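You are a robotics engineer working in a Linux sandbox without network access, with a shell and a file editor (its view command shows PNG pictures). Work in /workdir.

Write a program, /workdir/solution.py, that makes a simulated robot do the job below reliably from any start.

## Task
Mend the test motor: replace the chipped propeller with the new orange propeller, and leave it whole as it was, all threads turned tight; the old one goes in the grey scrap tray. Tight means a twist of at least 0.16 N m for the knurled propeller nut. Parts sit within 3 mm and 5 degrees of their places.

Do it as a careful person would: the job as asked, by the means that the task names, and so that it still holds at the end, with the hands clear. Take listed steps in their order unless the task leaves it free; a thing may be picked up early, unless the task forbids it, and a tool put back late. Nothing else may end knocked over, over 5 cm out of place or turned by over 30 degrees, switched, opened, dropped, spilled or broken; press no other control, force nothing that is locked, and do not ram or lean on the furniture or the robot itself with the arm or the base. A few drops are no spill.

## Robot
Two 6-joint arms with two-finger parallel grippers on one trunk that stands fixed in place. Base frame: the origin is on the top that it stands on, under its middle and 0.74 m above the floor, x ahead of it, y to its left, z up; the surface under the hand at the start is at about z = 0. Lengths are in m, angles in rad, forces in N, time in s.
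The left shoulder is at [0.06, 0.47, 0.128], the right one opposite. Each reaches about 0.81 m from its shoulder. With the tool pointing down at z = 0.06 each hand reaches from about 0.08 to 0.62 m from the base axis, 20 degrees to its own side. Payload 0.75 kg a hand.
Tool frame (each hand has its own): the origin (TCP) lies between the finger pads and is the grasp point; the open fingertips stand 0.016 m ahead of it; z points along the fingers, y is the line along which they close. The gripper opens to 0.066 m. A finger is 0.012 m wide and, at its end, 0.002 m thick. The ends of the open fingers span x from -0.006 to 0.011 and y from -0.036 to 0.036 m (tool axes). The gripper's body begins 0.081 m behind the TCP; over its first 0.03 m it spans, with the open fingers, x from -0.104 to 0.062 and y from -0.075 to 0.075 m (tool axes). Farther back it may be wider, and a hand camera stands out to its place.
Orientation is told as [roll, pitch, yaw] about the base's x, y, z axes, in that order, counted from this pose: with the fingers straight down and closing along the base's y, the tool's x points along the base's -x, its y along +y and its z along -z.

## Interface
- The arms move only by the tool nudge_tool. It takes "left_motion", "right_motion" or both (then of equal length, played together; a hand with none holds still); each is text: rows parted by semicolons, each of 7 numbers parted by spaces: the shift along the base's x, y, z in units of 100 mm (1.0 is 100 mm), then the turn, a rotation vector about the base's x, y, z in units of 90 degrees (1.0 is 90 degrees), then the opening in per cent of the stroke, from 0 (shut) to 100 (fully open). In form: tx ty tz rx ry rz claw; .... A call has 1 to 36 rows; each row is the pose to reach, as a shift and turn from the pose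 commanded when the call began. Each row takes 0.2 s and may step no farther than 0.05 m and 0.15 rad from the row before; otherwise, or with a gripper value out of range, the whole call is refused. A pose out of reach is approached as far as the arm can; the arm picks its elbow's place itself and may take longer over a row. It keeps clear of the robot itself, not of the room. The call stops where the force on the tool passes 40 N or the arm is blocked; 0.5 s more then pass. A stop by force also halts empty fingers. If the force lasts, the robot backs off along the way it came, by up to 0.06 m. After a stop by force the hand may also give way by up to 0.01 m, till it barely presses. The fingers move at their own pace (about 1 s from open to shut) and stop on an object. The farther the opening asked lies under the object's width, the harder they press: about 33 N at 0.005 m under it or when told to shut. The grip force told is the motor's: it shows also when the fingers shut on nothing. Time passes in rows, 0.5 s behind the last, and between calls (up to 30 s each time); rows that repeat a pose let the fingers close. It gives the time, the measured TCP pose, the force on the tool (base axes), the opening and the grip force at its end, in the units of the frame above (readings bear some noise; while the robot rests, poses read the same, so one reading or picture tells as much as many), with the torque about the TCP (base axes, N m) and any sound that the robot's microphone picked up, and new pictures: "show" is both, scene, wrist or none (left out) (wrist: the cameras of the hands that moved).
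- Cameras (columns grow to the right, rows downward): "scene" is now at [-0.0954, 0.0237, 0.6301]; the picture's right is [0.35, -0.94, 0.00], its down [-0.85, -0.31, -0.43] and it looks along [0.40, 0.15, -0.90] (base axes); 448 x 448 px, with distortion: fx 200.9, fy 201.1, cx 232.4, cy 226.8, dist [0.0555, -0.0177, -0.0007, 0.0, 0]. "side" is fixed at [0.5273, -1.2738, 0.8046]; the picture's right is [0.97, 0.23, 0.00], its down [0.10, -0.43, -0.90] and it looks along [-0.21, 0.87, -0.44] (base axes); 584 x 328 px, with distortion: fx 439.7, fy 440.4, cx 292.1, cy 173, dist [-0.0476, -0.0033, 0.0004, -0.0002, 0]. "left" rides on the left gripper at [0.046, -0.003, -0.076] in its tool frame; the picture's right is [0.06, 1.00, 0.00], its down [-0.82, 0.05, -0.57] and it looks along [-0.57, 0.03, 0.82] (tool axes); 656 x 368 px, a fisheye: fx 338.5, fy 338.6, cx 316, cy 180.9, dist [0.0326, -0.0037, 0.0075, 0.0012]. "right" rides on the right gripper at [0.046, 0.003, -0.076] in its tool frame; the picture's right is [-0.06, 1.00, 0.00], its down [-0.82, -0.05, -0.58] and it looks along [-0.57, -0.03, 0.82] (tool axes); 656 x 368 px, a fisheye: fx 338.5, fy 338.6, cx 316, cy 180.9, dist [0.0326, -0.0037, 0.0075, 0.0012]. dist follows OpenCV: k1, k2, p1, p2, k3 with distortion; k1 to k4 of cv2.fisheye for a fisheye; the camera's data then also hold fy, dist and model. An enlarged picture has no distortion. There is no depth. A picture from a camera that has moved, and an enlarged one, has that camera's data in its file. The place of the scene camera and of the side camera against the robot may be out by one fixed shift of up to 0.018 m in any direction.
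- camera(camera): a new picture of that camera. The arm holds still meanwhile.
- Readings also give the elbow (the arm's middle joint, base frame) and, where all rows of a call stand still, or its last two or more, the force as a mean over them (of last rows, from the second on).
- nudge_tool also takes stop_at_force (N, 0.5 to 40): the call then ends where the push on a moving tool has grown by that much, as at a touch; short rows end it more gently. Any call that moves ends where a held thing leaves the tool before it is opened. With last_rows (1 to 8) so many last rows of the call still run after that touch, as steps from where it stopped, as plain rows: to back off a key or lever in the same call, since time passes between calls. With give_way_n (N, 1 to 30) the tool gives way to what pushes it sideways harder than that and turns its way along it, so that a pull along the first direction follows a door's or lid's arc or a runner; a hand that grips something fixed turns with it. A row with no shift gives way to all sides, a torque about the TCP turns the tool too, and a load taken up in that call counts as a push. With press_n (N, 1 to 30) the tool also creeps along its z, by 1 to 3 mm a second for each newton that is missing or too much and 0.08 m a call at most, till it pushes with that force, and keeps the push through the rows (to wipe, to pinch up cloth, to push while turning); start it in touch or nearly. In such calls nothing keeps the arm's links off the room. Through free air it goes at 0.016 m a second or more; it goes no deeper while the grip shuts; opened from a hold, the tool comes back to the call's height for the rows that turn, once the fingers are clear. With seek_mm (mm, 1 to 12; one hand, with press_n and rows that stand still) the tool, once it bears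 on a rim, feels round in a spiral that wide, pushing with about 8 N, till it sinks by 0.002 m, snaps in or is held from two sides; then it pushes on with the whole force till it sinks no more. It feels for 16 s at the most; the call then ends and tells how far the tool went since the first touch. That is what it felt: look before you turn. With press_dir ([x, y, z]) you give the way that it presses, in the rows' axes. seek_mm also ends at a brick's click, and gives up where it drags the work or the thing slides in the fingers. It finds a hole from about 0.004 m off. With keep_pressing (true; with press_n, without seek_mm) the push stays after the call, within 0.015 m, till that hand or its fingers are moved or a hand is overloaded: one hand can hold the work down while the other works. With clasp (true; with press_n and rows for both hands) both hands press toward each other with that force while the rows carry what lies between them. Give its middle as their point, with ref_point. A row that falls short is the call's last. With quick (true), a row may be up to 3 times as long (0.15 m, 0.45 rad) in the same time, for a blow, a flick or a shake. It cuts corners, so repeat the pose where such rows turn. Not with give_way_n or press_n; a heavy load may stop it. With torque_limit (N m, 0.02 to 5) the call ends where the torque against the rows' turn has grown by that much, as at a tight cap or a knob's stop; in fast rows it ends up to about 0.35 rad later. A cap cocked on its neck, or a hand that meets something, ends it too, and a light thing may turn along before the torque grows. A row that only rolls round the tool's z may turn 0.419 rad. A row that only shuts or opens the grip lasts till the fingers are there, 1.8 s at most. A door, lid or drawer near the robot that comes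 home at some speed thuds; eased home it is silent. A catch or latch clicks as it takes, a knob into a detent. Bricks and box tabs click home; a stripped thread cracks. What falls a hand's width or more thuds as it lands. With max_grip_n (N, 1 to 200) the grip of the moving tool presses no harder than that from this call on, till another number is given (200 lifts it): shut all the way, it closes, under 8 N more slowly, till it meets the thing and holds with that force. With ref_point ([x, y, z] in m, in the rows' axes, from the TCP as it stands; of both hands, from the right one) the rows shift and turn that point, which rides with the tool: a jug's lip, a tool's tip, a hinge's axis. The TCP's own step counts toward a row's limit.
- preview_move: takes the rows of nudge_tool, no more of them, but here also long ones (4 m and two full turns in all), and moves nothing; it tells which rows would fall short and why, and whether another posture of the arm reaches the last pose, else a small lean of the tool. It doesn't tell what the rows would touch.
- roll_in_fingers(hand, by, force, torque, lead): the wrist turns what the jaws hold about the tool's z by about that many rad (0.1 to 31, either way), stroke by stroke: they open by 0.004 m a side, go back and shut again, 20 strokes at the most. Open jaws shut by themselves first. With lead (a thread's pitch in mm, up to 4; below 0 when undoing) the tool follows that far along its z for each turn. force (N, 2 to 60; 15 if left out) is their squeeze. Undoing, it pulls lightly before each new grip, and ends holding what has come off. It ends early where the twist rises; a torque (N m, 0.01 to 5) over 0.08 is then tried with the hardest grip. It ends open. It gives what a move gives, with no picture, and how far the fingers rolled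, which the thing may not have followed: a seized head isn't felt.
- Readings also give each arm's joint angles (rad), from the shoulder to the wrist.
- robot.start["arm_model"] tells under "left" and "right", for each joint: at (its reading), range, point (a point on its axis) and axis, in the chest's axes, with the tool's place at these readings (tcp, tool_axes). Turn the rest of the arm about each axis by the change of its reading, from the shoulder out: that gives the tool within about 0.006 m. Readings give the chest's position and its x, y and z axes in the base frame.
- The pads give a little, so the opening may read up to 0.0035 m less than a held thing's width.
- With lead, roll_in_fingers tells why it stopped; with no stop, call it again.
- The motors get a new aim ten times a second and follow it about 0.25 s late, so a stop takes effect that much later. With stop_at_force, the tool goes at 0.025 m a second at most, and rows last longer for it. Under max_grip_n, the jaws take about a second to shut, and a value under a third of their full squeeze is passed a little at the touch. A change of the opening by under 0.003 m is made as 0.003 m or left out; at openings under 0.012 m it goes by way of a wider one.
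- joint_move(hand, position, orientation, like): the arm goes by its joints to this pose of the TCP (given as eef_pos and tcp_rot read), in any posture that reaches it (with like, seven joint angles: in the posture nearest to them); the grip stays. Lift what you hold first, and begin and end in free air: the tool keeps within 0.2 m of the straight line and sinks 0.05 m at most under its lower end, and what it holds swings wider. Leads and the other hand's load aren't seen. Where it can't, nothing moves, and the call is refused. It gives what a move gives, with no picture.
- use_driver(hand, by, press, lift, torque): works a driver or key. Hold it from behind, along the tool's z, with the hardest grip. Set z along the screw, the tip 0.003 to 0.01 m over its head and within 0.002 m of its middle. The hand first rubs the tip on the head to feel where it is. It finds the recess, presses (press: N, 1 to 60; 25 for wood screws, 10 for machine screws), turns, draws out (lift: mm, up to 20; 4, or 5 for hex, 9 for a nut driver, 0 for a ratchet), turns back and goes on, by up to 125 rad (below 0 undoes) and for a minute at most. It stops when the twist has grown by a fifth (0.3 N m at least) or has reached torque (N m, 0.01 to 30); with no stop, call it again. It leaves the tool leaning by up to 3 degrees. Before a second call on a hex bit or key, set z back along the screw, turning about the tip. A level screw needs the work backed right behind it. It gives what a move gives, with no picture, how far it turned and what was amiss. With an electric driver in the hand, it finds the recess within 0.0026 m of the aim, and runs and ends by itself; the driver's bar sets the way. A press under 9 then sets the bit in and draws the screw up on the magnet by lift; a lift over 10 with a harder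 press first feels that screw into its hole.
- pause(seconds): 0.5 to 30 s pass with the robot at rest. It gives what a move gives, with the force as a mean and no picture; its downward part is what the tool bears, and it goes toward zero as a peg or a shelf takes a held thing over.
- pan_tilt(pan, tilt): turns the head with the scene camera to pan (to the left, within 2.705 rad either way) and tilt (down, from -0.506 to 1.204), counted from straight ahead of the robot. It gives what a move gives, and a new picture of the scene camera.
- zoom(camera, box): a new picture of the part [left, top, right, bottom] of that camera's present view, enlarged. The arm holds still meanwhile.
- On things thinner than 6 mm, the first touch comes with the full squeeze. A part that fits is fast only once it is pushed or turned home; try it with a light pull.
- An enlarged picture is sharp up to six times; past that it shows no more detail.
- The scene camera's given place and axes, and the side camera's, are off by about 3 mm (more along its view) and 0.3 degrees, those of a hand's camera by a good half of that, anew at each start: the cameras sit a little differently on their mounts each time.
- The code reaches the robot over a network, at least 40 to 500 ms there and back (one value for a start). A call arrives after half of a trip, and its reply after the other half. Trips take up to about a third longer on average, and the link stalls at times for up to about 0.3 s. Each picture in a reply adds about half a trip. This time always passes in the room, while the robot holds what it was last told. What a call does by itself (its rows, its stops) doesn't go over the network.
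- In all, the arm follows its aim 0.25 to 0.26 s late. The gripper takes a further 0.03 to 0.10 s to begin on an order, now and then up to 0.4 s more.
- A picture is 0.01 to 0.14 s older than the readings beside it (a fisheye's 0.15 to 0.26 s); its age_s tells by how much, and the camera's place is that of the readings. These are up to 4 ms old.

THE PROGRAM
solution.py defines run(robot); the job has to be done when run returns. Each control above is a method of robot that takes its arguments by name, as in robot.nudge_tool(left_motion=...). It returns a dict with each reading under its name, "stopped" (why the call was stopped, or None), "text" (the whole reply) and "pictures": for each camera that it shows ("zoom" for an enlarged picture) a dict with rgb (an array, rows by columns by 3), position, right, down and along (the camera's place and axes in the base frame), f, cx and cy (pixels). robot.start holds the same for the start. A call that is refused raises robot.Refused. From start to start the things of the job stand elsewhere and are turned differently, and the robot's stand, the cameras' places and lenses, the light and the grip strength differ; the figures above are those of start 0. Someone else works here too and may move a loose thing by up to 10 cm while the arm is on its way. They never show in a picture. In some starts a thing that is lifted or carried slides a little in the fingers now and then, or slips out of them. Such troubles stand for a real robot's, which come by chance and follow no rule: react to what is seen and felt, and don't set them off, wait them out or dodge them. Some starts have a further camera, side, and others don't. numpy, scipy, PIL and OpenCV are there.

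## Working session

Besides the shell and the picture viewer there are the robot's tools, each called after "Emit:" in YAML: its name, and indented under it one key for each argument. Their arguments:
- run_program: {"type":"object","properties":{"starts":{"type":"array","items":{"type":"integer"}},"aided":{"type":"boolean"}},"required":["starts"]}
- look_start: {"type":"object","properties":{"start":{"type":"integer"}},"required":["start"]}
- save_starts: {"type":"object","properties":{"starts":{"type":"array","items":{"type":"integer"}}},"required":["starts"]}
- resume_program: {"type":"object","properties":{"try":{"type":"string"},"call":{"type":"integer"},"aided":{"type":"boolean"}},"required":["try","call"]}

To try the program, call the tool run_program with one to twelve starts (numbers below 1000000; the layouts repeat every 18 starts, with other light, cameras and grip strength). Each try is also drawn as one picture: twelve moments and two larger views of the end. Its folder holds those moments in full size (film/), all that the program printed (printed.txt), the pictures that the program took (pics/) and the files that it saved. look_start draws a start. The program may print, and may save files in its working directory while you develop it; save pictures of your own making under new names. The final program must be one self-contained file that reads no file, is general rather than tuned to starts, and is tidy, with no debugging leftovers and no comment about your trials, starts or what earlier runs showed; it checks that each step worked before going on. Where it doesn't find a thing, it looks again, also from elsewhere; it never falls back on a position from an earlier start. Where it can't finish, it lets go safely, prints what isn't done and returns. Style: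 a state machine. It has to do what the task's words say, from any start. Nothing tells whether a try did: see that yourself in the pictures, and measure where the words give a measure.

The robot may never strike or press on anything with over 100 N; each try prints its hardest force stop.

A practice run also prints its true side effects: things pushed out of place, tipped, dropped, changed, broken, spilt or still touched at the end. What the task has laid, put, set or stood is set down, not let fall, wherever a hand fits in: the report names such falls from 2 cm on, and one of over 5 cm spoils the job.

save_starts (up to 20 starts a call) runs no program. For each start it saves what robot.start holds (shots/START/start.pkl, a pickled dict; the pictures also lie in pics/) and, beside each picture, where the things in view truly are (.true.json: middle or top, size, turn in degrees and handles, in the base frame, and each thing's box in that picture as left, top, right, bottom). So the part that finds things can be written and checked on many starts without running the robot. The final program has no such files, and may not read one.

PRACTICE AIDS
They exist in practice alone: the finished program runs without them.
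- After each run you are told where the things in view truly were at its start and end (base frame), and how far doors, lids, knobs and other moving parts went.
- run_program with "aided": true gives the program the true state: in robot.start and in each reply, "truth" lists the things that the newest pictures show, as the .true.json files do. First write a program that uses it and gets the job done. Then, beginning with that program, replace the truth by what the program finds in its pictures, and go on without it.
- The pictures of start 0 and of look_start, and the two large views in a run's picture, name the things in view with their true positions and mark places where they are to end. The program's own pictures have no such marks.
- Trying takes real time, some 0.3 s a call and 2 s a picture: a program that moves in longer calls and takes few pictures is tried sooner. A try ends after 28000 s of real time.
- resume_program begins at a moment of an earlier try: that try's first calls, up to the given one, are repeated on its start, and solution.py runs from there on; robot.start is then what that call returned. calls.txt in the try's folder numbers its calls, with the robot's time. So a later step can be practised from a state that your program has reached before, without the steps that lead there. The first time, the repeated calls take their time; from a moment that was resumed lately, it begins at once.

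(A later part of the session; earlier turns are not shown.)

Emit:
run_program:
  starts: [9,100,101,102,103,104,105,106,107,108,109,110]
  aided: true

```text
start 9: the program ran to its end; ended at 719 s after 612 calls; force stops 0; side effects: none; picture: runs/042_start9/film.png
truly, at the start (base frame, m): motor test stand middle [0.444, 0.046, 0.061], turned -98.0 degrees; orange propeller middle [0.198, 0.113, 0.006], turned 167.0 degrees; white spinner cone middle [0.444, 0.046, 0.115], turned -98.0 degrees; chipped propeller middle [0.446, 0.056, 0.083], turned -98.0 degrees; scrap top [0.294, -0.122, 0.004], turned -88.0 degrees; grey scrap tray middle [0.294, -0.122, 0.011], turned -88.0 degrees; yellow supply lead middle [0.316, -0.251, 0.003]; yellow plug middle [0.355, -0.29, 0.006], turned -90.0 degrees; white plug middle [0.374, -0.343, 0.006], turned -90.0 degrees; leaflet middle [0.653, 0.069, 0.133], turned -90.0 degrees; white lead middle [0.279, -0.395, 0.002]
truly, at the end (base frame, m): motor test stand middle [0.442, 0.047, 0.061], turned -99.0 degrees; orange propeller middle [0.442, 0.047, 0.083], turned -99.0 degrees; white spinner cone middle [0.442, 0.047, 0.115], turned -94.0 degrees; chipped propeller middle [0.304, -0.127, 0.01], turned -170.0 degrees; scrap top [0.292, -0.12, 0.004], turned -88.0 degrees; white lead middle [0.279, -0.395, 0.002]; white plug middle [0.374, -0.447, 0.006], turned -90.0 degrees; red plug middle [0.378, -0.493, 0.006], turned -90.0 degrees; white plug middle [0.374, -0.343, 0.006], turned -90.0 degrees; yellow plug middle [0.355, -0.29, 0.006], turned -90.0 degrees; yellow supply lead middle [0.316, -0.251, 0.003]; purple hard-case pack middle [0.472, -0.625, 0.028], turned -90.0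 degrees; grey scrap tray middle [0.292, -0.12, 0.011], turned -88.0 degrees
The motor is mended.

start 100: the program ran to its end; ended at 720 s after 598 calls; force stops 0; side effects: none; picture: runs/042_start100/film.png
truly, at the start (base frame, m): motor test stand middle [0.344, 0.117, 0.061], turned -66.0 degrees; orange propeller middle [0.254, 0.319, 0.006], turned -39.0 degrees; white spinner cone middle [0.344, 0.117, 0.115], turned -66.0 degrees; chipped propeller middle [0.34, 0.126, 0.083], turned -66.0 degrees; scrap top [0.23, -0.069, 0.004], turned -72.0 degrees; grey scrap tray middle [0.23, -0.069, 0.011], turned -72.0 degrees; yellow supply lead middle [0.266, -0.25, 0.003]; leaflet middle [0.566, 0.057, 0.133], turned -88.0 degrees; yellow plug middle [0.305, -0.29, 0.006], turned -90.0 degrees; white plug middle [0.325, -0.343, 0.006], turned -90.0 degrees; white lead middle [0.229, -0.395, 0.002]
truly, at the end (base frame, m): motor test stand middle [0.343, 0.117, 0.061], turned -66.0 degrees; orange propeller middle [0.342, 0.118, 0.083], turned 114.0 degrees; white spinner cone middle [0.343, 0.117, 0.115], turned -71.0 degrees; chipped propeller middle [0.241, -0.067, 0.01], turned -161.0 degrees; scrap top [0.23, -0.069, 0.004], turned -72.0 degrees; white plug middle [0.325, -0.447, 0.006], turned -90.0 degrees; white lead middle [0.229, -0.395, 0.002]; white plug middle [0.325, -0.343, 0.006], turned -90.0 degrees; red plug middle [0.328, -0.493, 0.006], turned -90.0 degrees; yellow plug middle [0.305, -0.29, 0.006], turned -90.0 degrees; yellow supply lead middle [0.266, -0.25, 0.003]; purple hard-case pack middle [0.422, -0.625, 0.028], turned -90.0 degrees
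PICK_UP (nut): a move was stopped (stopped in row 5 (left hand): the held thing left the tool; the commanded pose is now the measured one)
The motor is mended.

start 101: the program ran to its end; ended at 822 s after 576 calls; force stops 0; side effects: none; picture: runs/042_start101/film.png
truly, at the start (base frame, m): motor test stand middle [0.344, 0.16, 0.061], turned -71.0 degrees; orange propeller middle [0.367, 0.332, 0.006], turned -1.0 degrees; white spinner cone middle [0.344, 0.16, 0.115], turned -71.0 degrees; chipped propeller middle [0.341, 0.169, 0.083], turned -71.0 degrees; scrap top [0.292, 0.012, 0.004], turned -91.0 degrees; purple hard-case pack middle [0.472, -0.525, 0.028], turned -90.0 degrees; red plug middle [0.378, -0.393, 0.006], turned -90.0 degrees; white plug middle [0.374, -0.347, 0.006], turned -90.0 degrees; white lead middle [0.279, -0.295, 0.002]; white plug middle [0.374, -0.243, 0.006], turned -90.0 degrees; yellow plug middle [0.355, -0.19, 0.006], turned -90.0 degrees; yellow supply lead middle [0.316, -0.151, 0.003]; green receiver battery middle [0.358, -0.85, 0.015], turned -6.0 degrees; leaflet middle [0.623, 0.198, 0.133], turned -91.0 degrees; orange receiver middle [0.258, -0.85, 0.009], turned -170.0 degrees
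truly, at the end (base frame, m): motor test stand middle [0.344, 0.16, 0.061], turned -71.0 degrees; orange propeller middle [0.344, 0.16, 0.083], turned 109.0 degrees; white spinner cone middle [0.344, 0.16, 0.115], turned -62.0 degrees; chipped propeller middle [0.302, 0.009, 0.01], turned 179.0 degrees; scrap top [0.292, 0.012, 0.004], turned -91.0 degrees; purple hard-case pack middle [0.472, -0.525, 0.028], turned -90.0 degrees; red plug middle [0.378, -0.393, 0.006], turned -90.0 degrees; white plug middle [0.374, -0.347, 0.006], turned -90.0 degrees; white lead middle [0.279, -0.295, 0.002]; white plug middle [0.374, -0.243, 0.006], turned -90.0 degrees; yellow plug middle [0.355, -0.19, 0.006], turned -90.0 degrees; yellow supply lead middle [0.316, -0.151, 0.003]; green receiver battery middle [0.358, -0.85, 0.015], turned -6.0 degrees; orange receiver middle [0.258, -0.85, 0.009], turned -170.0 degrees
The motor is mended.

start 102: the program ran to its end; ended at 778 s after 563 calls; force stops 0; side effects: none; picture: runs/042_start102/film.png
truly, at the start (base frame, m): motor test stand middle [0.375, 0.141, 0.061], turned -92.0 degrees; orange propeller middle [0.365, 0.355, 0.006], turned -48.0 degrees; white spinner cone middle [0.375, 0.141, 0.115], turned -92.0 degrees; chipped propeller middle [0.375, 0.151, 0.083], turned -92.0 degrees; scrap top [0.229, -0.085, 0.004], turned -66.0 degrees; white plug middle [0.374, -0.447, 0.006], turned -90.0 degrees; red plug middle [0.378, -0.493, 0.006], turned -90.0 degrees; white plug middle [0.374, -0.343, 0.006], turned -90.0 degrees; white lead middle [0.279, -0.395, 0.002]; purple hard-case pack middle [0.472, -0.625, 0.028], turned -90.0 degrees; yellow plug middle [0.355, -0.29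, 0.006], turned -90.0 degrees; yellow supply lead middle [0.316, -0.251, 0.003]; grey scrap tray middle [0.229, -0.085, 0.011], turned -66.0 degrees
truly, at the end (base frame, m): motor test stand middle [0.375, 0.141, 0.061], turned -92.0 degrees; orange propeller middle [0.375, 0.142, 0.083], turned 89.0 degrees; white spinner cone middle [0.375, 0.141, 0.115], turned -92.0 degrees; chipped propeller middle [0.24, -0.085, 0.01], turned -155.0 degrees; scrap top [0.23, -0.088, 0.004], turned -66.0 degrees; white plug middle [0.374, -0.447, 0.006], turned -90.0 degrees; red plug middle [0.378, -0.493, 0.006], turned -90.0 degrees; white plug middle [0.374, -0.343, 0.006], turned -90.0 degrees; white lead middle [0.279, -0.395, 0.002]; purple hard-case pack middle [0.472, -0.625, 0.028], turned -90.0 degrees; yellow plug middle [0.355, -0.29, 0.006], turned -90.0 degrees; yellow supply lead middle [0.316, -0.251, 0.003]
The motor is mended.

start 103: the program ran to its end; ended at 695 s after 577 calls; force stops 0; side effects: none; picture: runs/042_start103/film.png
truly, at the start (base frame, m): motor test stand middle [0.326, 0.129, 0.061], turned -97.0 degrees; orange propeller middle [0.274, 0.304, 0.006], turned 30.0 degrees; white spinner cone middle [0.326, 0.129, 0.115], turned -97.0 degrees; chipped propeller middle [0.327, 0.139, 0.083], turned -97.0 degrees; scrap top [0.277, -0.07, 0.004], turned -73.0 degrees; red plug middle [0.378, -0.493, 0.006], turned -90.0 degrees; white plug middle [0.374, -0.447, 0.006], turned -90.0 degrees; white plug middle [0.374, -0.343, 0.006], turned -90.0 degrees; white lead middle [0.279, -0.395, 0.002]; purple hard-case pack middle [0.472, -0.625, 0.028], turned -90.0 degrees; yellow plug middle [0.355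, -0.29, 0.006], turned -90.0 degrees; yellow supply lead middle [0.316, -0.251, 0.003]; leaflet middle [0.618, 0.117, 0.133], turned -87.0 degrees
truly, at the end (base frame, m): motor test stand middle [0.324, 0.132, 0.061], turned -98.0 degrees; orange propeller middle [0.324, 0.132, 0.083], turned 82.0 degrees; white spinner cone middle [0.324, 0.132, 0.115], turned 115.0 degrees; chipped propeller middle [0.287, -0.069, 0.01], turned -162.0 degrees; scrap top [0.277, -0.07, 0.004], turned -73.0 degrees; white plug middle [0.374, -0.447, 0.006], turned -90.0 degrees; red plug middle [0.378, -0.493, 0.006], turned -90.0 degrees; white plug middle [0.374, -0.343, 0.006], turned -90.0 degrees; white lead middle [0.279, -0.395, 0.002]; purple hard-case pack middle [0.472, -0.625, 0.028], turned -90.0 degrees; yellow plug middle [0.355, -0.29, 0.006], turned -90.0 degrees; yellow supply lead middle [0.316, -0.251, 0.003]
The motor is mended.

start 104: the program ran to its end; ended at 672 s after 572 calls; force stops 0; side effects: none; picture: runs/042_start104/film.png
truly, at the start (base frame, m): motor test stand middle [0.411, 0.073, 0.061], turned -110.0 degrees; orange propeller middle [0.337, 0.238, 0.006], turned -176.0 degrees; white spinner cone middle [0.411, 0.073, 0.115], turned -110.0 degrees; chipped propeller middle [0.414, 0.082, 0.083], turned -110.0 degrees; scrap top [0.285, -0.098, 0.004], turned -77.0 degrees; grey scrap tray middle [0.285, -0.098, 0.011], turned -77.0 degrees; yellow supply lead middle [0.316, -0.251, 0.003]; leaflet middle [0.624, -0.004, 0.133], turned -88.0 degrees; yellow plug middle [0.355, -0.29, 0.006], turned -90.0 degrees; white plug middle [0.374, -0.343, 0.006], turned -90.0 degrees; white lead middle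 [0.279, -0.395, 0.002]
truly, at the end (base frame, m): motor test stand middle [0.409, 0.074, 0.061], turned -110.0 degrees; orange propeller middle [0.409, 0.073, 0.083], turned -111.0 degrees; white spinner cone middle [0.409, 0.074, 0.115], turned -109.0 degrees; chipped propeller middle [0.276, -0.106, 0.01], turned 15.0 degrees; scrap top [0.284, -0.097, 0.004], turned -77.0 degrees; white lead middle [0.279, -0.395, 0.002]; white plug middle [0.374, -0.447, 0.006], turned -90.0 degrees; red plug middle [0.378, -0.493, 0.006], turned -90.0 degrees; white plug middle [0.374, -0.343, 0.006], turned -90.0 degrees; yellow plug middle [0.355, -0.29, 0.006], turned -90.0 degrees; yellow supply lead middle [0.316, -0.251, 0.003]; purple hard-case pack middle [0.472, -0.625, 0.028], turned -90.0 degrees; grey scrap tray middle [0.284, -0.097, 0.011], turned -77.0 degrees
The motor is mended.

start 105: the program ran to its end; ended at 697 s after 570 calls; force stops 0; side effects: none; picture: runs/042_start105/film.png
truly, at the start (base frame, m): motor test stand middle [0.382, 0.099, 0.061], turned -67.0 degrees; orange propeller middle [0.33, 0.285, 0.006], turned 151.0 degrees; white spinner cone middle [0.382, 0.099, 0.115], turned -67.0 degrees; chipped propeller middle [0.379, 0.108, 0.083], turned -67.0 degrees; scrap top [0.263, -0.123, 0.004], turned -76.0 degrees; grey scrap tray middle [0.263, -0.123, 0.011], turned -76.0 degrees; yellow supply lead middle [0.316, -0.25, 0.003]; yellow plug middle [0.355, -0.29, 0.006], turned -90.0 degrees; leaflet middle [0.618, 0.097, 0.133], turned -86.0 degrees; white plug middle [0.375, -0.343, 0.006], turned -90.0 degrees; white lead middle [0.279, -0.395, 0.002]
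truly, at the end (base frame, m): motor test stand middle [0.383, 0.098, 0.061], turned -67.0 degrees; orange propeller middle [0.383, 0.098, 0.083], turned -67.0 degrees; white spinner cone middle [0.383, 0.098, 0.115], turned -55.0 degrees; chipped propeller middle [0.275, -0.128, 0.01], turned -163.0 degrees; scrap top [0.263, -0.123, 0.004], turned -76.0 degrees; white lead middle [0.279, -0.395, 0.002]; white plug middle [0.375, -0.447, 0.006], turned -90.0 degrees; red plug middle [0.378, -0.493, 0.006], turned -90.0 degrees; white plug middle [0.375, -0.343, 0.006], turned -90.0 degrees; yellow plug middle [0.355, -0.29, 0.006], turned -90.0 degrees; yellow supply lead middle [0.316, -0.25, 0.003]; purple hard-case pack middle [0.472, -0.625, 0.028], turned -90.0 degrees; grey scrap tray middle [0.263, -0.123, 0.011], turned -76.0 degrees
The motor is mended.

start 106: the program ran to its end; ended at 765 s after 591 calls; force stops 0; side effects: none; picture: runs/042_start106/film.png
truly, at the start (base frame, m): motor test stand middle [0.348, 0.085, 0.061], turned -90.0 degrees; orange propeller middle [0.346, 0.27, 0.006], turned 148.0 degrees; white spinner cone middle [0.348, 0.085, 0.115], turned -90.0 degrees; chipped propeller middle [0.348, 0.094, 0.083], turned -90.0 degrees; scrap top [0.265, -0.099, 0.004], turned -92.0 degrees; grey scrap tray middle [0.265, -0.099, 0.011], turned -92.0 degrees; yellow supply lead middle [0.316, -0.251, 0.003]; yellow plug middle [0.355, -0.29, 0.006], turned -90.0 degrees; leaflet middle [0.612, 0.149, 0.133], turned -93.0 degrees; white plug middle [0.374, -0.343, 0.006], turned -90.0 degrees; white lead middle [0.279, -0.395, 0.002]
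truly, at the end (base frame, m): motor test stand middle [0.349, 0.083, 0.061], turned -90.0 degrees; orange propeller middle [0.348, 0.083, 0.083], turned -90.0 degrees; white spinner cone middle [0.349, 0.083, 0.115], turned -89.0 degrees; chipped propeller middle [0.276, -0.105, 0.01], turned -180.0 degrees; scrap top [0.265, -0.099, 0.004], turned -92.0 degrees; white lead middle [0.279, -0.395, 0.002]; white plug middle [0.374, -0.447, 0.006], turned -90.0 degrees; red plug middle [0.378, -0.493, 0.006], turned -90.0 degrees; white plug middle [0.374, -0.343, 0.006], turned -90.0 degrees; yellow plug middle [0.355, -0.29, 0.006], turned -90.0 degrees; yellow supply lead middle [0.316, -0.251, 0.003]; purple hard-case pack middle [0.472, -0.625, 0.028], turned -90.0 degrees; grey scrap tray middle [0.265, -0.099, 0.011], turned -92.0 degrees
The motor is mended.

start 107: the program ran to its end; ended at 706 s after 582 calls; force stops 0; side effects: none; picture: runs/042_start107/film.png
truly, at the start (base frame, m): motor test stand middle [0.265, 0.255, 0.061], turned -146.0 degrees; orange propeller middle [0.412, 0.281, 0.006], turned 99.0 degrees; white spinner cone middle [0.265, 0.255, 0.115], turned -146.0 degrees; chipped propeller middle [0.273, 0.26, 0.083], turned -146.0 degrees; scrap top [0.342, 0.029, 0.004], turned -102.0 degrees; purple hard-case pack middle [0.472, -0.525, 0.028], turned -90.0 degrees; red plug middle [0.378, -0.393, 0.006], turned -90.0 degrees; white plug middle [0.374, -0.347, 0.006], turned -90.0 degrees; white lead middle [0.279, -0.295, 0.002]; white plug middle [0.374, -0.243, 0.006], turned -90.0 degrees; yellow plug middle [0.355, -0.19, 0.006], turned -90.0 degrees; yellow supply lead middle [0.316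, -0.151, 0.003]; leaflet middle [0.617, 0.147, 0.133], turned -90.0 degrees; green receiver battery middle [0.358, -0.85, 0.015], turned -6.0 degrees
truly, at the end (base frame, m): motor test stand middle [0.264, 0.254, 0.061], turned -146.0 degrees; orange propeller middle [0.265, 0.255, 0.083], turned -146.0 degrees; white spinner cone middle [0.264, 0.254, 0.115], turned -146.0 degrees; chipped propeller middle [0.348, 0.023, 0.01], turned 166.0 degrees; scrap top [0.342, 0.029, 0.004], turned -102.0 degrees; purple hard-case pack middle [0.472, -0.525, 0.028], turned -90.0 degrees; red plug middle [0.378, -0.393, 0.006], turned -90.0 degrees; white plug middle [0.374, -0.347, 0.006], turned -90.0 degrees; white lead middle [0.279, -0.295, 0.002]; white plug middle [0.374, -0.243, 0.006], turned -90.0 degrees; yellow plug middle [0.355, -0.19, 0.006], turned -90.0 degrees; yellow supply lead middle [0.316, -0.151, 0.003]; green receiver battery middle [0.358, -0.85, 0.015], turned -6.0 degrees
The motor is mended.

start 108: the program ran to its end; ended at 909 s after 491 calls; force stops 0; side effects: ms nut on the floor; picture: runs/042_start108/film.png
truly, at the start (base frame, m): motor test stand middle [0.325, 0.084, 0.061], turned -130.0 degrees; orange propeller middle [0.293, 0.359, 0.006], turned -160.0 degrees; white spinner cone middle [0.325, 0.084, 0.115], turned -130.0 degrees; chipped propeller middle [0.331, 0.092, 0.083], turned -130.0 degrees; scrap top [0.219, -0.121, 0.004], turned -94.0 degrees; grey scrap tray middle [0.219, -0.121, 0.011], turned -94.0 degrees; yellow supply lead middle [0.266, -0.25, 0.003]; leaflet middle [0.573, 0.118, 0.133], turned -95.0 degrees; yellow plug middle [0.305, -0.29, 0.006], turned -90.0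 degrees; white plug middle [0.325, -0.343, 0.006], turned -90.0 degrees; white lead middle [0.229, -0.395, 0.002]
truly, at the end (base frame, m): motor test stand middle [0.325, 0.084, 0.061], turned -130.0 degrees; orange propeller middle [0.293, 0.359, 0.006], turned -160.0 degrees; thick washer middle [0.325, 0.084, 0.093], turned -130.0 degrees; white spinner cone middle [0.268, 0.236, 0.024], turned -146.0 degrees; chipped propeller middle [0.331, 0.091, 0.083], turned -130.0 degrees; scrap top [0.219, -0.121, 0.004], turned -94.0 degrees; white plug middle [0.325, -0.447, 0.006], turned -90.0 degrees; white lead middle [0.229, -0.395, 0.002]; red plug middle [0.328, -0.493, 0.006], turned -90.0 degrees; white plug middle [0.325, -0.343, 0.006], turned -90.0 degrees; yellow plug middle [0.305, -0.29, 0.006], turned -90.0 degrees; yellow supply lead middle [0.266, -0.25, 0.003]; purple hard-case pack middle [0.422, -0.625, 0.028], turned -90.0 degrees; grey scrap tray middle [0.219, -0.121, 0.011], turned -94.0 degrees
SET_ASIDE (nut): a move was stopped (stopped in row 3 (left hand): the held thing left the tool; the commanded pose is now the measured one)
SEARCH (nut): it cannot be found
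SEARCH (nut): it cannot be found
SEARCH (nut): it cannot be found
SEARCH (nut): it cannot be found
SEARCH (nut): it cannot be found
SEARCH (nut): it cannot be found
SEARCH (nut): it cannot be found
SEARCH (nut): it cannot be found
SEARCH (nut): it cannot be found
SEARCH (nut): it cannot be found
Not done: the new propeller is not on the motor; the nut is not on the motor; the spinner is not on the motor; the chipped propeller is not in the tray; the nut is not tight; the spinner has not snapped home.

start 109: the program ran to its end; ended at 774 s after 562 calls; force stops 0; side effects: none; picture: runs/042_start109/film.png
truly, at the start (base frame, m): motor test stand middle [0.273, 0.125, 0.061], turned -114.0 degrees; orange propeller middle [0.361, 0.307, 0.006], turned -30.0 degrees; white spinner cone middle [0.273, 0.125, 0.115], turned -114.0 degrees; chipped propeller middle [0.277, 0.134, 0.083], turned -114.0 degrees; scrap top [0.241, -0.099, 0.004], turned -62.0 degrees; red plug middle [0.378, -0.493, 0.006], turned -90.0 degrees; white plug middle [0.374, -0.447, 0.006], turned -90.0 degrees; white plug middle [0.374, -0.343, 0.006], turned -90.0 degrees; purple hard-case pack middle [0.472, -0.625, 0.028], turned -90.0 degrees; white lead middle [0.279, -0.395, 0.002]; yellow plug middle [0.355, -0.29, 0.006], turned -90.0 degrees; yellow supply lead middle [0.316, -0.251, 0.003]
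truly, at the end (base frame, m): motor test stand middle [0.274, 0.124, 0.061], turned -114.0 degrees; orange propeller middle [0.274, 0.124, 0.083], turned 66.0 degrees; white spinner cone middle [0.274, 0.124, 0.115], turned -114.0 degrees; chipped propeller middle [0.251, -0.095, 0.01], turned -151.0 degrees; scrap top [0.241, -0.099, 0.004], turned -62.0 degrees; red plug middle [0.378, -0.493, 0.006], turned -90.0 degrees; white plug middle [0.374, -0.447, 0.006], turned -90.0 degrees; white plug middle [0.374, -0.343, 0.006], turned -90.0 degrees; purple hard-case pack middle [0.472, -0.625, 0.028], turned -90.0 degrees; white lead middle [0.279, -0.395, 0.002]; yellow plug middle [0.355, -0.29, 0.006], turned -90.0 degrees; yellow supply lead middle [0.316, -0.251, 0.003]
The motor is mended.

start 110: the program ran to its end; ended at 784 s after 619 calls; force stops 0; side effects: none; picture: runs/042_start110/film.png
truly, at the start (base frame, m): motor test stand middle [0.376, 0.106, 0.061], turned -44.0 degrees; orange propeller middle [0.288, 0.234, 0.006], turned 177.0 degrees; white spinner cone middle [0.376, 0.106, 0.115], turned -44.0 degrees; chipped propeller middle [0.369, 0.113, 0.083], turned -44.0 degrees; scrap top [0.215, -0.078, 0.004], turned -105.0 degrees; grey scrap tray middle [0.215, -0.078, 0.011], turned -105.0 degrees; yellow supply lead middle [0.266, -0.201, 0.003]; leaflet middle [0.593, 0.125, 0.133], turned -91.0 degrees; yellow plug middle [0.305, -0.24, 0.006], turned -90.0 degrees; white plug middle [0.324, -0.293, 0.006], turned -90.0 degrees; white lead middle [0.229, -0.345, 0.002]
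truly, at the end (base frame, m): motor test stand middle [0.376, 0.106, 0.061], turned -44.0 degrees; orange propeller middle [0.375, 0.106, 0.083], turned 135.0 degrees; white spinner cone middle [0.376, 0.106, 0.115], turned -44.0 degrees; chipped propeller middle [0.223, -0.084, 0.01], turned 166.0 degrees; scrap top [0.215, -0.078, 0.004], turned -105.0 degrees; red plug middle [0.328, -0.443, 0.006], turned -90.0 degrees; white plug middle [0.324, -0.397, 0.006], turned -90.0 degrees; white lead middle [0.229, -0.345, 0.002]; white plug middle [0.324, -0.293, 0.006], turned -90.0 degrees; purple hard-case pack middle [0.422, -0.575, 0.028], turned -90.0 degrees; yellow plug middle [0.305, -0.24, 0.006], turned -90.0 degrees; yellow supply lead middle [0.266, -0.201, 0.003]; grey scrap tray middle [0.215, -0.078, 0.011], turned -105.0 degrees
PICK_UP (new propeller): it is not where it was
The motor is mended.
```

```bash
cd /workdir; awk '/^== 5 /,/^== 8 /' runs/042_start108/log.txt | cut -c1-200 | head -70; grep -n "left the tool" -B3 -A3 runs/042_start108/calls.txt | cut -c1-400 | head -30; echo; awk '/PICK_UP nut/,/SCREW_ON/' runs/042_start100/log.txt | cut -c1-200 | head -70
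```

```text
== 5 t=251.3 TAKE_OFF nut [motorsta [325.  84.  61.] -130 0] [orangpro [293. 359.   6.] -160 0] [whitecon [268. 236.  24.] -146 0] [chipppro [331.  92.  83.] -130 0] [thickwas [325.  84.  93.] -130 0]
    grip 252.9 48.0 47.7 tcp [341.1  80.1 122.8] F [-0.2 -0.8 -1.2]
    settle 267.2 [-0.5 -0.6 -0.5]
    creep [-0.2  0.6 -5.4]
    look 268.6 True [16.2  1.8 -0.3] [-0.6  3.2  3.8] tcp [343.3  83.9 145.1]
    tip [341.   79.9] d [-0.3  0.7] 0.95
    blades 50.4 0.5
    settle 271.5 [-0.3 -0.2 -1.1]
    slide 275.0 True [0.3 0.3 0.4] z 126.5 F [1.  0.8 2.7]
    settle 282.0 [-0.7 -0.  -0.4]
    grip 284.2 0.0 24.5 tcp [343.2  81.5 126. ] F [-0.3  0.7  0.7]
    slide 288.9 True [ 0.8 -0.1  0.3] z 148.7 F [-6.2  8.9 -3.4]
== 6 t=288.9 SET_ASIDE nut [motorsta [325.  84.  61.] -130 0] [orangpro [293. 359.   6.] -160 0] [whitecon [268. 236.  24.] -146 0] [chipppro [331.  92.  83.] -130 0] [thickwas [325.  84.  93.] -130 0
    approach [400. 230.   0.] [126.1  -0. ]
      SOUND 291.3 heard: thud {'heard': 'thud'}
      STOP 291.3 nudge_tool stopped in row 3 (left hand): the held thing left the tool; the commanded pose is now the measured one
!! SET_ASIDE (nut): a move was stopped (stopped in row 3 (left hand): the held thing left the tool; the commanded pose is now the measured one)
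      SOUND 292.7 heard: thud {'heard': 'thud'}
      SOUND 293.9 heard: thud {'heard': 'thud'}
    grip 295.9 40.0 40.0 tcp [341.6  84.1 186.6] F [ 2.3 -4.   2.4]
== 7 t=295.9 SEARCH nut [motorsta [325.  84.  61.] -130 0] [orangpro [293. 359.   6.] -160 0] [whitecon [268. 236.  24.] -146 0] [chipppro [331.  91.  83.] -130 0] [thickwas [325.  84.  93.] -130 0] [
    grip 297.4 48.0 48.0 tcp [341.5  84.1 186.7] F [ 0.5 -1.2  0.6]
    settle 299.0 [1.  0.7 1.8]
    creep [-0.1 -0.2 -0.5]
    look 300.5 True [16.1  1.6  0.4] [-0.6  3.3  3.6] tcp [341.7  81.2 163.4]
    find nut [337.2  74.  121.8] d [-3.8 -5.9  2.8] 0.0 tint 1.00 1.04
    find washer [341.7  79.6  97.5] d [ 0.7 -0.3  0.5] 0.6 tint 1.00 1.04
    likely []
    look 318.3 True [16.5 -1.6  0.3] [-0.7  3.5  2.7] tcp [379.5  83.5 219.1]
    likely []
    look 326.0 True [16.6 -0.5 -0.4] [-0.7  3.4  3.3] tcp [316.  114.9 218.3]
    likely []
    creep [-0.2 -0.3  0.4]
    look 333.7 True [16.6  0.9 -0.6] [-0.1  3.2  2.7] tcp [322.8  45.8 219.9]
    likely []
    likely []
    likely []
    likely []
    likely []
    likely []
    likely []
!! SEARCH (nut): it cannot be found
    creep [-0.7  0.4  0.7]
== 8 t=354.3 SEARCH nut [motorsta [325.  84.  61.] -130 0] [orangpro [293. 359.   6.] -160 0] [whitecon [268. 236.  24.] -146 0] [chipppro [331.  91.  83.] -130 0] [thickwas [325.  84.  93.] -130 0] [

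== 15 t=429.6 PICK_UP nut [motorsta [344. 117.  61.] -66 0] [orangpro [343. 118.  83.] 114 0] [whitecon [227. 230.  24.] 173 0] [chipppro [241. -67.  10.] -161 0] [knurlnut [413. 280.   7.] 113 0] [th
    approach [430.2 274.6   0. ] [206.3   0. ]
    creep [ 0.2 -0.3 -1.1]
    look 443.2 True [17.6 -5.9 -0. ] [-0.1 -1.2  0.5] tcp [444.5 282.3 151.6]
    find nut [430.6 274.8  14. ] d [0.4 0.2 0. ] 0.98 tint 0.94 0.53
    approach [430.6 274.8   0. ] [206.3   0. ]
    creep [-0.4  0.2 -0.6]
    look 447.0 True [17.1 -4.7  0.1] [-0.2 -1.2  0.6] tcp [427.3 275.3  46.2]
    find nut [430.1 274.7  14. ] d [-0.5 -0.1  0. ] 0.95 tint 0.74 0.32
    settle 448.1 [-0.5 -0.1  0.3]
    slide 451.1 True [ 0.2  0.  -0.1] z 22.0 F [-0.3  1.1  3.8]
    settle 451.9 [ 0.1  0.6 -0. ]
    grip 453.7 0.0 25.2 tcp [427.4 272.4  19.7] F [-1.  -0.5  0.4]
      STOP 455.8 nudge_tool stopped in row 5 (left hand): the held thing left the tool; the commanded pose is now the measured one
!! PICK_UP (nut): a move was stopped (stopped in row 5 (left hand): the held thing left the tool; the commanded pose is now the measured one)
    grip 459.0 40.0 40.0 tcp [428.3 271.5  82.3] F [-1.1  1.  -0.6]
== 16 t=461.0 SEARCH nut [motorsta [344. 117.  61.] -66 0] [orangpro [343. 118.  83.] 114 0] [whitecon [227. 230.  24.] 173 0] [chipppro [241. -67.  10.] -161 0] [knurlnut [416. 274.   7.] 109 0] [thi
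    find nut [433.6 269.4  14. ] d [ 2.4 -3.7 -0. ] 0.92 tint 0.73 0.29
    likely [array([433.6, 269.4,   0. ])]
    grip 469.2 48.0 48.0 tcp [277.6 413.3 301.9] F [-1.1  0.4 -4.1]
    approach [433.6 269.4   0. ] [206.3   0. ]
    creep [-0.4  0.2 -1.1]
    look 477.6 True [17.5 -5.8  0. ] [-0.1 -1.2  0.5] tcp [446.8 274.2 148.7]
    find nut [432.9 269.5  14. ] d [-0.6  0.2  0. ] 0.98 tint 0.92 0.49
    approach [432.9 269.5   0. ] [206.3   0. ]
== 17 t=477.6 PICK_UP nut [motorsta [344. 117.  61.] -66 0] [orangpro [343. 118.  83.] 114 0] [whitecon [227. 230.  24.] 173 0] [chipppro [241. -67.  10.] -161 0] [knurlnut [416. 274.   7.] 109 0] [th
    approach [432.9 269.5   0. ] [206.3   0. ]
    creep [ 0.   0.  -1.3]
    look 482.4 True [17.4 -6.   0. ] [-0.2 -1.2  0.5] tcp [445.5 276.  149.3]
    find nut [432.4 269.7  14. ] d [-0.5  0.2  0. ] 0.98 tint 0.95 0.52
    approach [432.4 269.7   0. ] [206.3   0. ]
    creep [-0.2 -0.1 -0.8]
    look 486.2 True [17.3 -4.6  0.3] [-0.1 -1.2  0.6] tcp [429.1 268.   42.5]
    find nut [432.5 269.2  14. ] d [ 0.1 -0.5  0. ] 0.95 tint 0.74 0.32
    settle 486.2 [ 0.8 -0.1  0. ]
    slide 488.9 True [-0.2  0.3  0.2] z 21.7 F [ 1.9 -1.2  4. ]
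    settle 489.8 [ 0.3  0.1 -0.1]
    grip 491.8 0.0 25.0 tcp [429.6 268.4  20.2] F [-2.6  1.8 -0.2]
== 18 t=494.6 PUT_ON nut [motorsta [344. 117.  61.] -66 0] [orangpro [343. 118.  83.] 114 0] [whitecon [227. 230.  24.] 173 0] [chipppro [241. -67.  10.] -161 0] [knurlnut [416. 274. 170.] 104 0] [thi
    settle 504.4 [-0.5 -0.6 -0. ]
    look 505.4 True [16.9 -7.7 -2.1] [-0.4 -1.   0.5] tcp [311.9 110.1 182.7]
    find nut [311.9 106.8 175.3] d [-1.1 -0.4 -1.2] 0.86 tint 0.76 0.34
    tilt [-0.1  0.1 -0.3] 0.9
    hold True [3.  1.1 7.4] 26.2
    tip [360.5 112.3] d [0.2 0.1] 0.89
    settle 508.3 [-0.4  0.3 -0.2]
    creep [ 0.2  0.1 -0.8]
    look 509.4 True [17.1 -7.2 -1.8] [-0.3 -1.   0.5] tcp [361.2 115.9 153.1]
    find nut [361.3 112.5 145.7] d [ 0.  -0.2 -0. ] 0.86 tint 0.75 0.35
    tilt [-0.   0.1 -0.2] 0.5
    hold True [3.2 1.2 7.4] 26.2
    settle 511.3 [ 0.3 -0.   1.1]
    slide 514.4 True [ 0.2 -0.1 -0.3] z 138.7 F [ 1.6 -3.8  2.9]
    slide 516.7 True [0.  0.4 0.1] z 126.3 F [ 3.4 -4.3  7.3]
    grip 517.9 42.0 41.6 tcp [360.9 115.8 126.2] F [-2.1  2.7 -0.6]
    grip 519.1 48.0 47.6 tcp [360.8 115.4 126.4] F [-1.5  1.  -0.8]
    settle 520.5 [-0.3 -1.  -0.9]
    creep [ 0.1 -0.3  0.5]
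    look 521.5 True [16.7 -7.6 -2. ] [-0.3 -1.1  0.5] tcp [359.4 115.4 166.2]
    find nut [360.3 112.1 118.9] d [-0.2 -0.2 -0.1] 0.91 tint 0.77 0.37
    find washer [361.1 109.7 100.4] d [ 0.6 -2.6  3.4] 0.0 tint 0.76 0.46
    plate [360.8 112.2] 114.0 0.5
    blades 114.2 0.5
== 19 t=521.5 SCREW_ON nut [motorsta [344. 117.  61.] -66 0] [orangpro [343. 118.  83.] 114 0] [whitecon [227. 230.  24.] 173 0] [chipppro [241. -67.  10.] -161 0] [knurlnut [344. 117. 112.] 8 0] [thi
```

```bash
cd /workdir; grep -nE " (28[4-9]|29[0-9])\.[0-9] s" runs/042_start108/calls.txt | cut -c1-260; ls runs/042_start108 | head -30; grep -l "left the tool" runs/0[34]*/log.txt runs/0*/printed.txt; grep -h "left the tool" runs/0*/printed.txt | cut -c1-120
```

```text
162:162 284.2 s nudge_tool
163:163 285.4 s nudge_tool
164:164 286.5 s nudge_tool
165:165 287.7 s nudge_tool
166:166 288.9 s nudge_tool
167:167 291.3 s nudge_tool
168:168 292.7 s pause
169:169 293.9 s joint_move
170:170 295.9 s nudge_tool
171:171 297.4 s nudge_tool
172:172 299.0 s nudge_tool
calls.txt
film
film.png
log.txt
pics
poses.txt
printed.txt
solution.py
state1.pkl
state10.pkl
state11.pkl
state12.pkl
state13.pkl
state14.pkl
state15.pkl
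state16.pkl
state17.pkl
state2.pkl
state3.pkl
state4.pkl
state5.pkl
state6.pkl
state7.pkl
state8.pkl
state9.pkl
runs/039_start4/log.txt
runs/039_start5/log.txt
runs/040_start16/log.txt
runs/040_start8/log.txt
runs/040_start9/log.txt
runs/041_start15/log.txt
runs/041_start17/log.txt
runs/041_start8/log.txt
runs/042_start100/log.txt
runs/042_start101/log.txt
runs/042_start102/log.txt
runs/042_start103/log.txt
runs/042_start105/log.txt
runs/042_start106/log.txt
runs/042_start108/log.txt
runs/042_start9/log.txt
runs/014_start0/printed.txt
runs/017_start0/printed.txt
runs/038_start2/printed.txt
runs/039_start4/printed.txt
runs/039_start5/printed.txt
runs/040_start8/printed.txt
runs/040_start9/printed.txt
runs/042_start100/printed.txt
runs/042_start108/printed.txt
turn           t=328.1 p=[0.3235 0.0803 0.1331] rpy=[ 0.106  0.009 -0.349] F=[4.9, -8.3, 6.5] T=[0.14, 0.3, -0.02] w=0.0
   TXT ['stopped in row 9 (left hand): the held thing left the tool; the commanded pose is now the measured one']
grip           t=335.4 p=[0.3232 0.0787 0.1394] rpy=[-0.115 -0.063  2.468] F=[4.9, -7.7, 6.9] T=[0.2, 0.23, 0.03] w=0.0 
turn           t=352.2 p=[0.3231 0.0788 0.1468] rpy=[-0.053  0.185 -1.993] F=[3.0, -6.6, 2.5] T=[0.29, 0.05, 0.03] w=0.0
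   TXT ['stopped in row 5 (left hand): the held thing left the tool; the commanded pose is now the measured one']
   STOP stopped in row 7 (left hand): the held thing left the tool; the commanded pose is now the measured one
turn           t=411.3 p=[0.3231 0.0797 0.1396] rpy=[ 0.064 -0.036 -1.236] F=[3.1, -6.0, 5.0] T=[0.23, 0.26, 0.05] w=0.0
      STOP 924.9 nudge_tool stopped in row 1 (left hand): the held thing left the tool; the commanded pose is now the me
SNAP_ON (spinner): a move was stopped (stopped in row 1 (left hand): the held thing left the tool; the commanded pose is
SNAP_ON (spinner): a move was stopped (stopped in row 2 (left hand): the held thing left the tool; the commanded pose is
SNAP_ON (spinner): a move was stopped (stopped in row 2 (left hand): the held thing left the tool; the commanded pose is
SNAP_ON (spinner): a move was stopped (stopped in row 3 (left hand): the held thing left the tool; the commanded pose is
SNAP_ON (spinner): a move was stopped (stopped in row 3 (left hand): the held thing left the tool; the commanded pose is
TAKE_OFF (nut): a move was stopped (stopped in row 1 (left hand): the held thing left the tool; the commanded pose is no
PICK_UP (nut): a move was stopped (stopped in row 5 (left hand): the held thing left the tool; the commanded pose is now
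PICK_UP (nut): a move was stopped (stopped in row 5 (left hand): the held thing left the tool; the commanded pose is now
SET_ASIDE (nut): a move was stopped (stopped in row 3 (left hand): the held thing left the tool; the commanded pose is n
```

View /workdir/runs/042_start108/film.png

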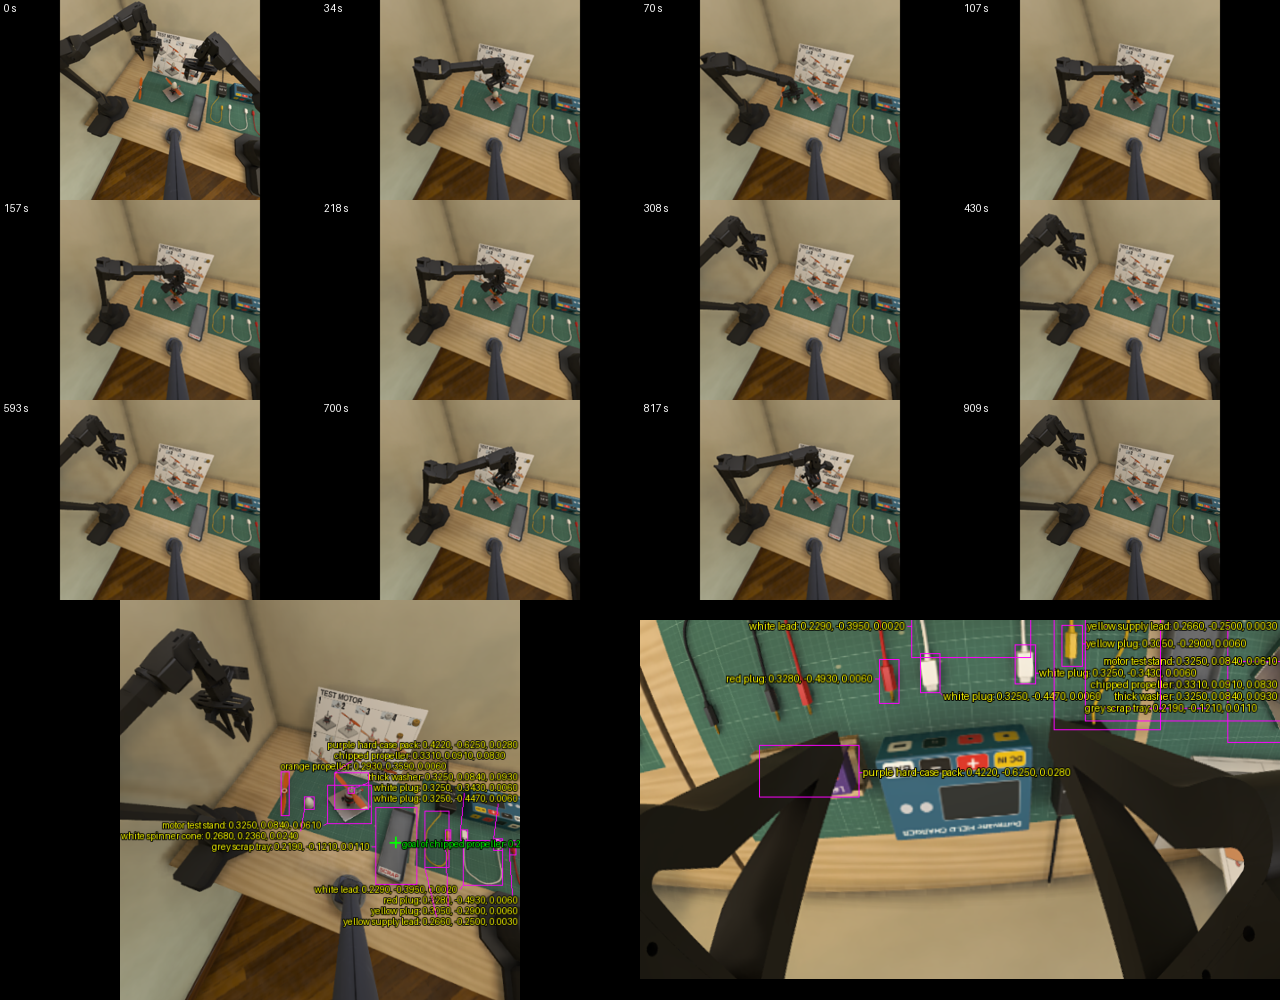

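```bash
cd /workdir; for f in runs/04[012]*/log.txt; do awk -v f=$f '/^==/{s=$4" "$5} /STOP/ && /left the tool/{print f, s, $2}' $f; done; echo; awk '/SNAP_ON/,/DONE/' runs/042_start103/log.txt | cut -c1-200; grep -A12 "PUT_ON spinner" runs/042_start103/log.txt | cut -c1-200; grep -E '^==' runs/042_start103/log.txt | sed 's/\[motorsta[^]]*\][^]]*\]//; s/\[orangpro[^]]*\][^]]*\]//' | cut -c1-90
```

```text
runs/040_start16/log.txt SNAP_ON spinner 807.7
runs/040_start8/log.txt TAKE_OFF nut 239.7
runs/040_start9/log.txt PICK_UP nut 456.2
runs/040_start9/log.txt SNAP_ON spinner 732.4
runs/041_start15/log.txt SNAP_ON spinner 858.2
runs/041_start17/log.txt SNAP_ON spinner 705.7
runs/041_start8/log.txt SNAP_ON spinner 809.1
runs/042_start100/log.txt PICK_UP nut 455.8
runs/042_start101/log.txt SNAP_ON spinner 808.6
runs/042_start102/log.txt SNAP_ON spinner 765.3
runs/042_start103/log.txt SNAP_ON spinner 685.0
runs/042_start105/log.txt SNAP_ON spinner 686.5
runs/042_start106/log.txt SNAP_ON spinner 753.7
runs/042_start108/log.txt SET_ASIDE nut 291.3
runs/042_start9/log.txt SNAP_ON spinner 707.0

== 20 t=665.3 SNAP_ON spinner [motorsta [324. 132.  61.] -98 0] [orangpro [324. 133.  83.] 82 0] [whitecon [324. 132. 116.] 114 0] [chipppro [287. -69.  10.] -162 0] [thickwas [324. 131.  93.] -98 0] 
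    settle 665.3 [ 0.3  0.2 -0.6]
    look 665.3 True [16.4 -9.1 -0.1] [-0.1 -2.5  6.3] tcp [341.1 130.2 165.4]
    find spinner [341.1 127.8 139. ] d [0.3 0.4 0. ] 0.66 tint 0.99 0.89
    grip 668.2 16.0 15.7 tcp [342.  130.  168.7] F [ 2.1 -0.8 -0.2]
    settle 669.0 [-0.2  0.3  0. ]
    slide 674.5 True [ 0.6 -0.1 -0.1] z 151.5 F [ 4.  -4.9  6.2]
      SOUND 683.1 heard: snap {'heard': 'snap'}
      STOP 685.0 nudge_tool stopped in row 4 (left hand): the held thing left the tool; the commanded pose is now the measured one
    press 685.0 None tcp [340.7 132.6 160.3] F [-0.3  1.9 -1.4] 15.7
    grip 687.3 61.0 60.9 tcp [340.7 132.6 160.3] F [ 1.8 -2.9  1.5]
== 21 t=688.3 INSPECT  [motorsta [324. 132.  61.] -98 0] [orangpro [324. 132.  83.] 82 0] [whitecon [324. 132. 115.] 115 0] [chipppro [287. -69.  10.] -162 0] [thickwas [324. 131.  93.] -98 0] [knurln
    settle 689.3 [-0.4 -0.6 -0.1]
    look 690.4 True [16.3 -9.3  0.4] [-0.1 -2.5  6.3] tcp [341.7 131.1 170.2]
    find spinner [341.  127.4 139. ] d [-0.1 -0.4 -0. ] 0.68 tint 0.99 0.89
    plate [341.1 127.3] 82.4 0.46
    blades 82.6 0.5
    find chipped propeller [296.2 -77.9  16. ] d [ 0.8 -0.7  0. ] 0.98 tint 0.62 0.67
== 22 t=695.1 DONE  [motorsta [324. 132.  61.] -98 0] [orangpro [324. 132.  83.] 82 0] [whitecon [324. 132. 115.] 115 0] [chipppro [287. -69.  10.] -162 0] [thickwas [324. 131.  93.] -98 0] [knurlnut 
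== 19 t=638.6 PUT_ON spinner [motorsta [324. 132.  61.] -98 0] [orangpro [324. 133.  83.] 82 0] [whitecon [465. 214. 187.] -76 0] [chipppro [287. -69.  10.] -162 0] [thickwas [324. 131.  93.] -98 0] [
    settle 646.1 [-0.2  0.5  0.6]
    creep [-0.5 -0.2  0.2]
    look 647.2 True [16.5 -9.4  0.4] [-0.2 -2.3  6.2] tcp [296.7 149.1 184.3]
    find spinner [296.6 147.3 211.9] d [0.2 0.4 0.3] 0.86 tint 0.75 0.33
    hold True [  2.3  -0.2 -27.5] 72.2
    tip [340.8 127.3] d [-0. -0.] 0.97
    settle 650.0 [-0.8  0.3  1.3]
    creep [ 0.   0.  -0.7]
    look 651.1 True [16.  -9.4  0.3] [-0.1 -2.5  6.2] tcp [341.2 129.3 150.3]
    find spinner [341.3 128.2 177.5] d [ 0.3  1.2 -0.4] 0.89 tint 0.75 0.33
    hold True [  1.   -0.4 -27.2] 72.2
    settle 652.2 [-0.2  0.2 -0.6]
== 1 t=0.0 SURVEY  
== 2 t=12.4 TAKE_OFF spinner   [whitecon [326. 129. 115.] -97 0] [chipppro [327. 139.  83.
== 3 t=38.5 SET_ASIDE spinner   [whitecon [327. 129. 153.] -97 0] [chipppro [327. 139.  83
== 4 t=55.7 UNSCREW nut   [whitecon [466. 213.  24.] -77 0] [chipppro [327. 139.  83.] -97
== 5 t=178.3 TAKE_OFF nut   [whitecon [466. 213.  24.] -77 0] [chipppro [327. 140.  83.] -
== 6 t=207.7 SET_ASIDE nut   [whitecon [466. 213.  24.] -77 0] [chipppro [327. 140.  83.] 
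== 7 t=230.4 TAKE_OFF washer   [whitecon [466. 213.  24.] -77 0] [chipppro [327. 140.  83.
== 8 t=251.8 SET_ASIDE washer   [whitecon [466. 213.  24.] -77 0] [chipppro [327. 140.  83
== 9 t=273.4 TAKE_OFF chipped propeller   [whitecon [466. 213.  24.] -77 0] [chipppro [327
== 10 t=301.3 SCRAP chipped propeller   [whitecon [466. 213.  24.] -77 0] [chipppro [327. 
== 11 t=323.8 PICK_UP new propeller   [whitecon [466. 213.  24.] -77 0] [chipppro [287. -6
== 12 t=342.9 PUT_ON new propeller   [whitecon [466. 213.  24.] -77 0] [chipppro [287. -69
== 13 t=377.8 PICK_UP washer   [whitecon [466. 213.  24.] -77 0] [chipppro [287. -69.  10.
== 14 t=399.7 PUT_ON washer   [whitecon [466. 213.  24.] -77 0] [chipppro [287. -69.  10.]
== 15 t=430.7 PICK_UP nut   [whitecon [466. 213.  24.] -77 0] [chipppro [287. -69.  10.] -
== 16 t=453.9 PUT_ON nut   [whitecon [466. 213.  24.] -77 0] [chipppro [287. -69.  10.] -1
== 17 t=484.0 SCREW_ON nut   [whitecon [466. 213.  24.] -77 0] [chipppro [287. -69.  10.] 
== 18 t=608.3 PICK_UP spinner   [whitecon [466. 213.  24.] -77 0] [chipppro [287. -69.  10
== 19 t=638.6 PUT_ON spinner   [whitecon [465. 214. 187.] -76 0] [chipppro [287. -69.  10.
== 20 t=665.3 SNAP_ON spinner   [whitecon [324. 132. 116.] 114 0] [chipppro [287. -69.  10
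== 21 t=688.3 INSPECT    [whitecon [324. 132. 115.] 115 0] [chipppro [287. -69.  10.] -162
== 22 t=695.1 DONE    [whitecon [324. 132. 115.] 115 0] [chipppro [287. -69.  10.] -162 0]
```

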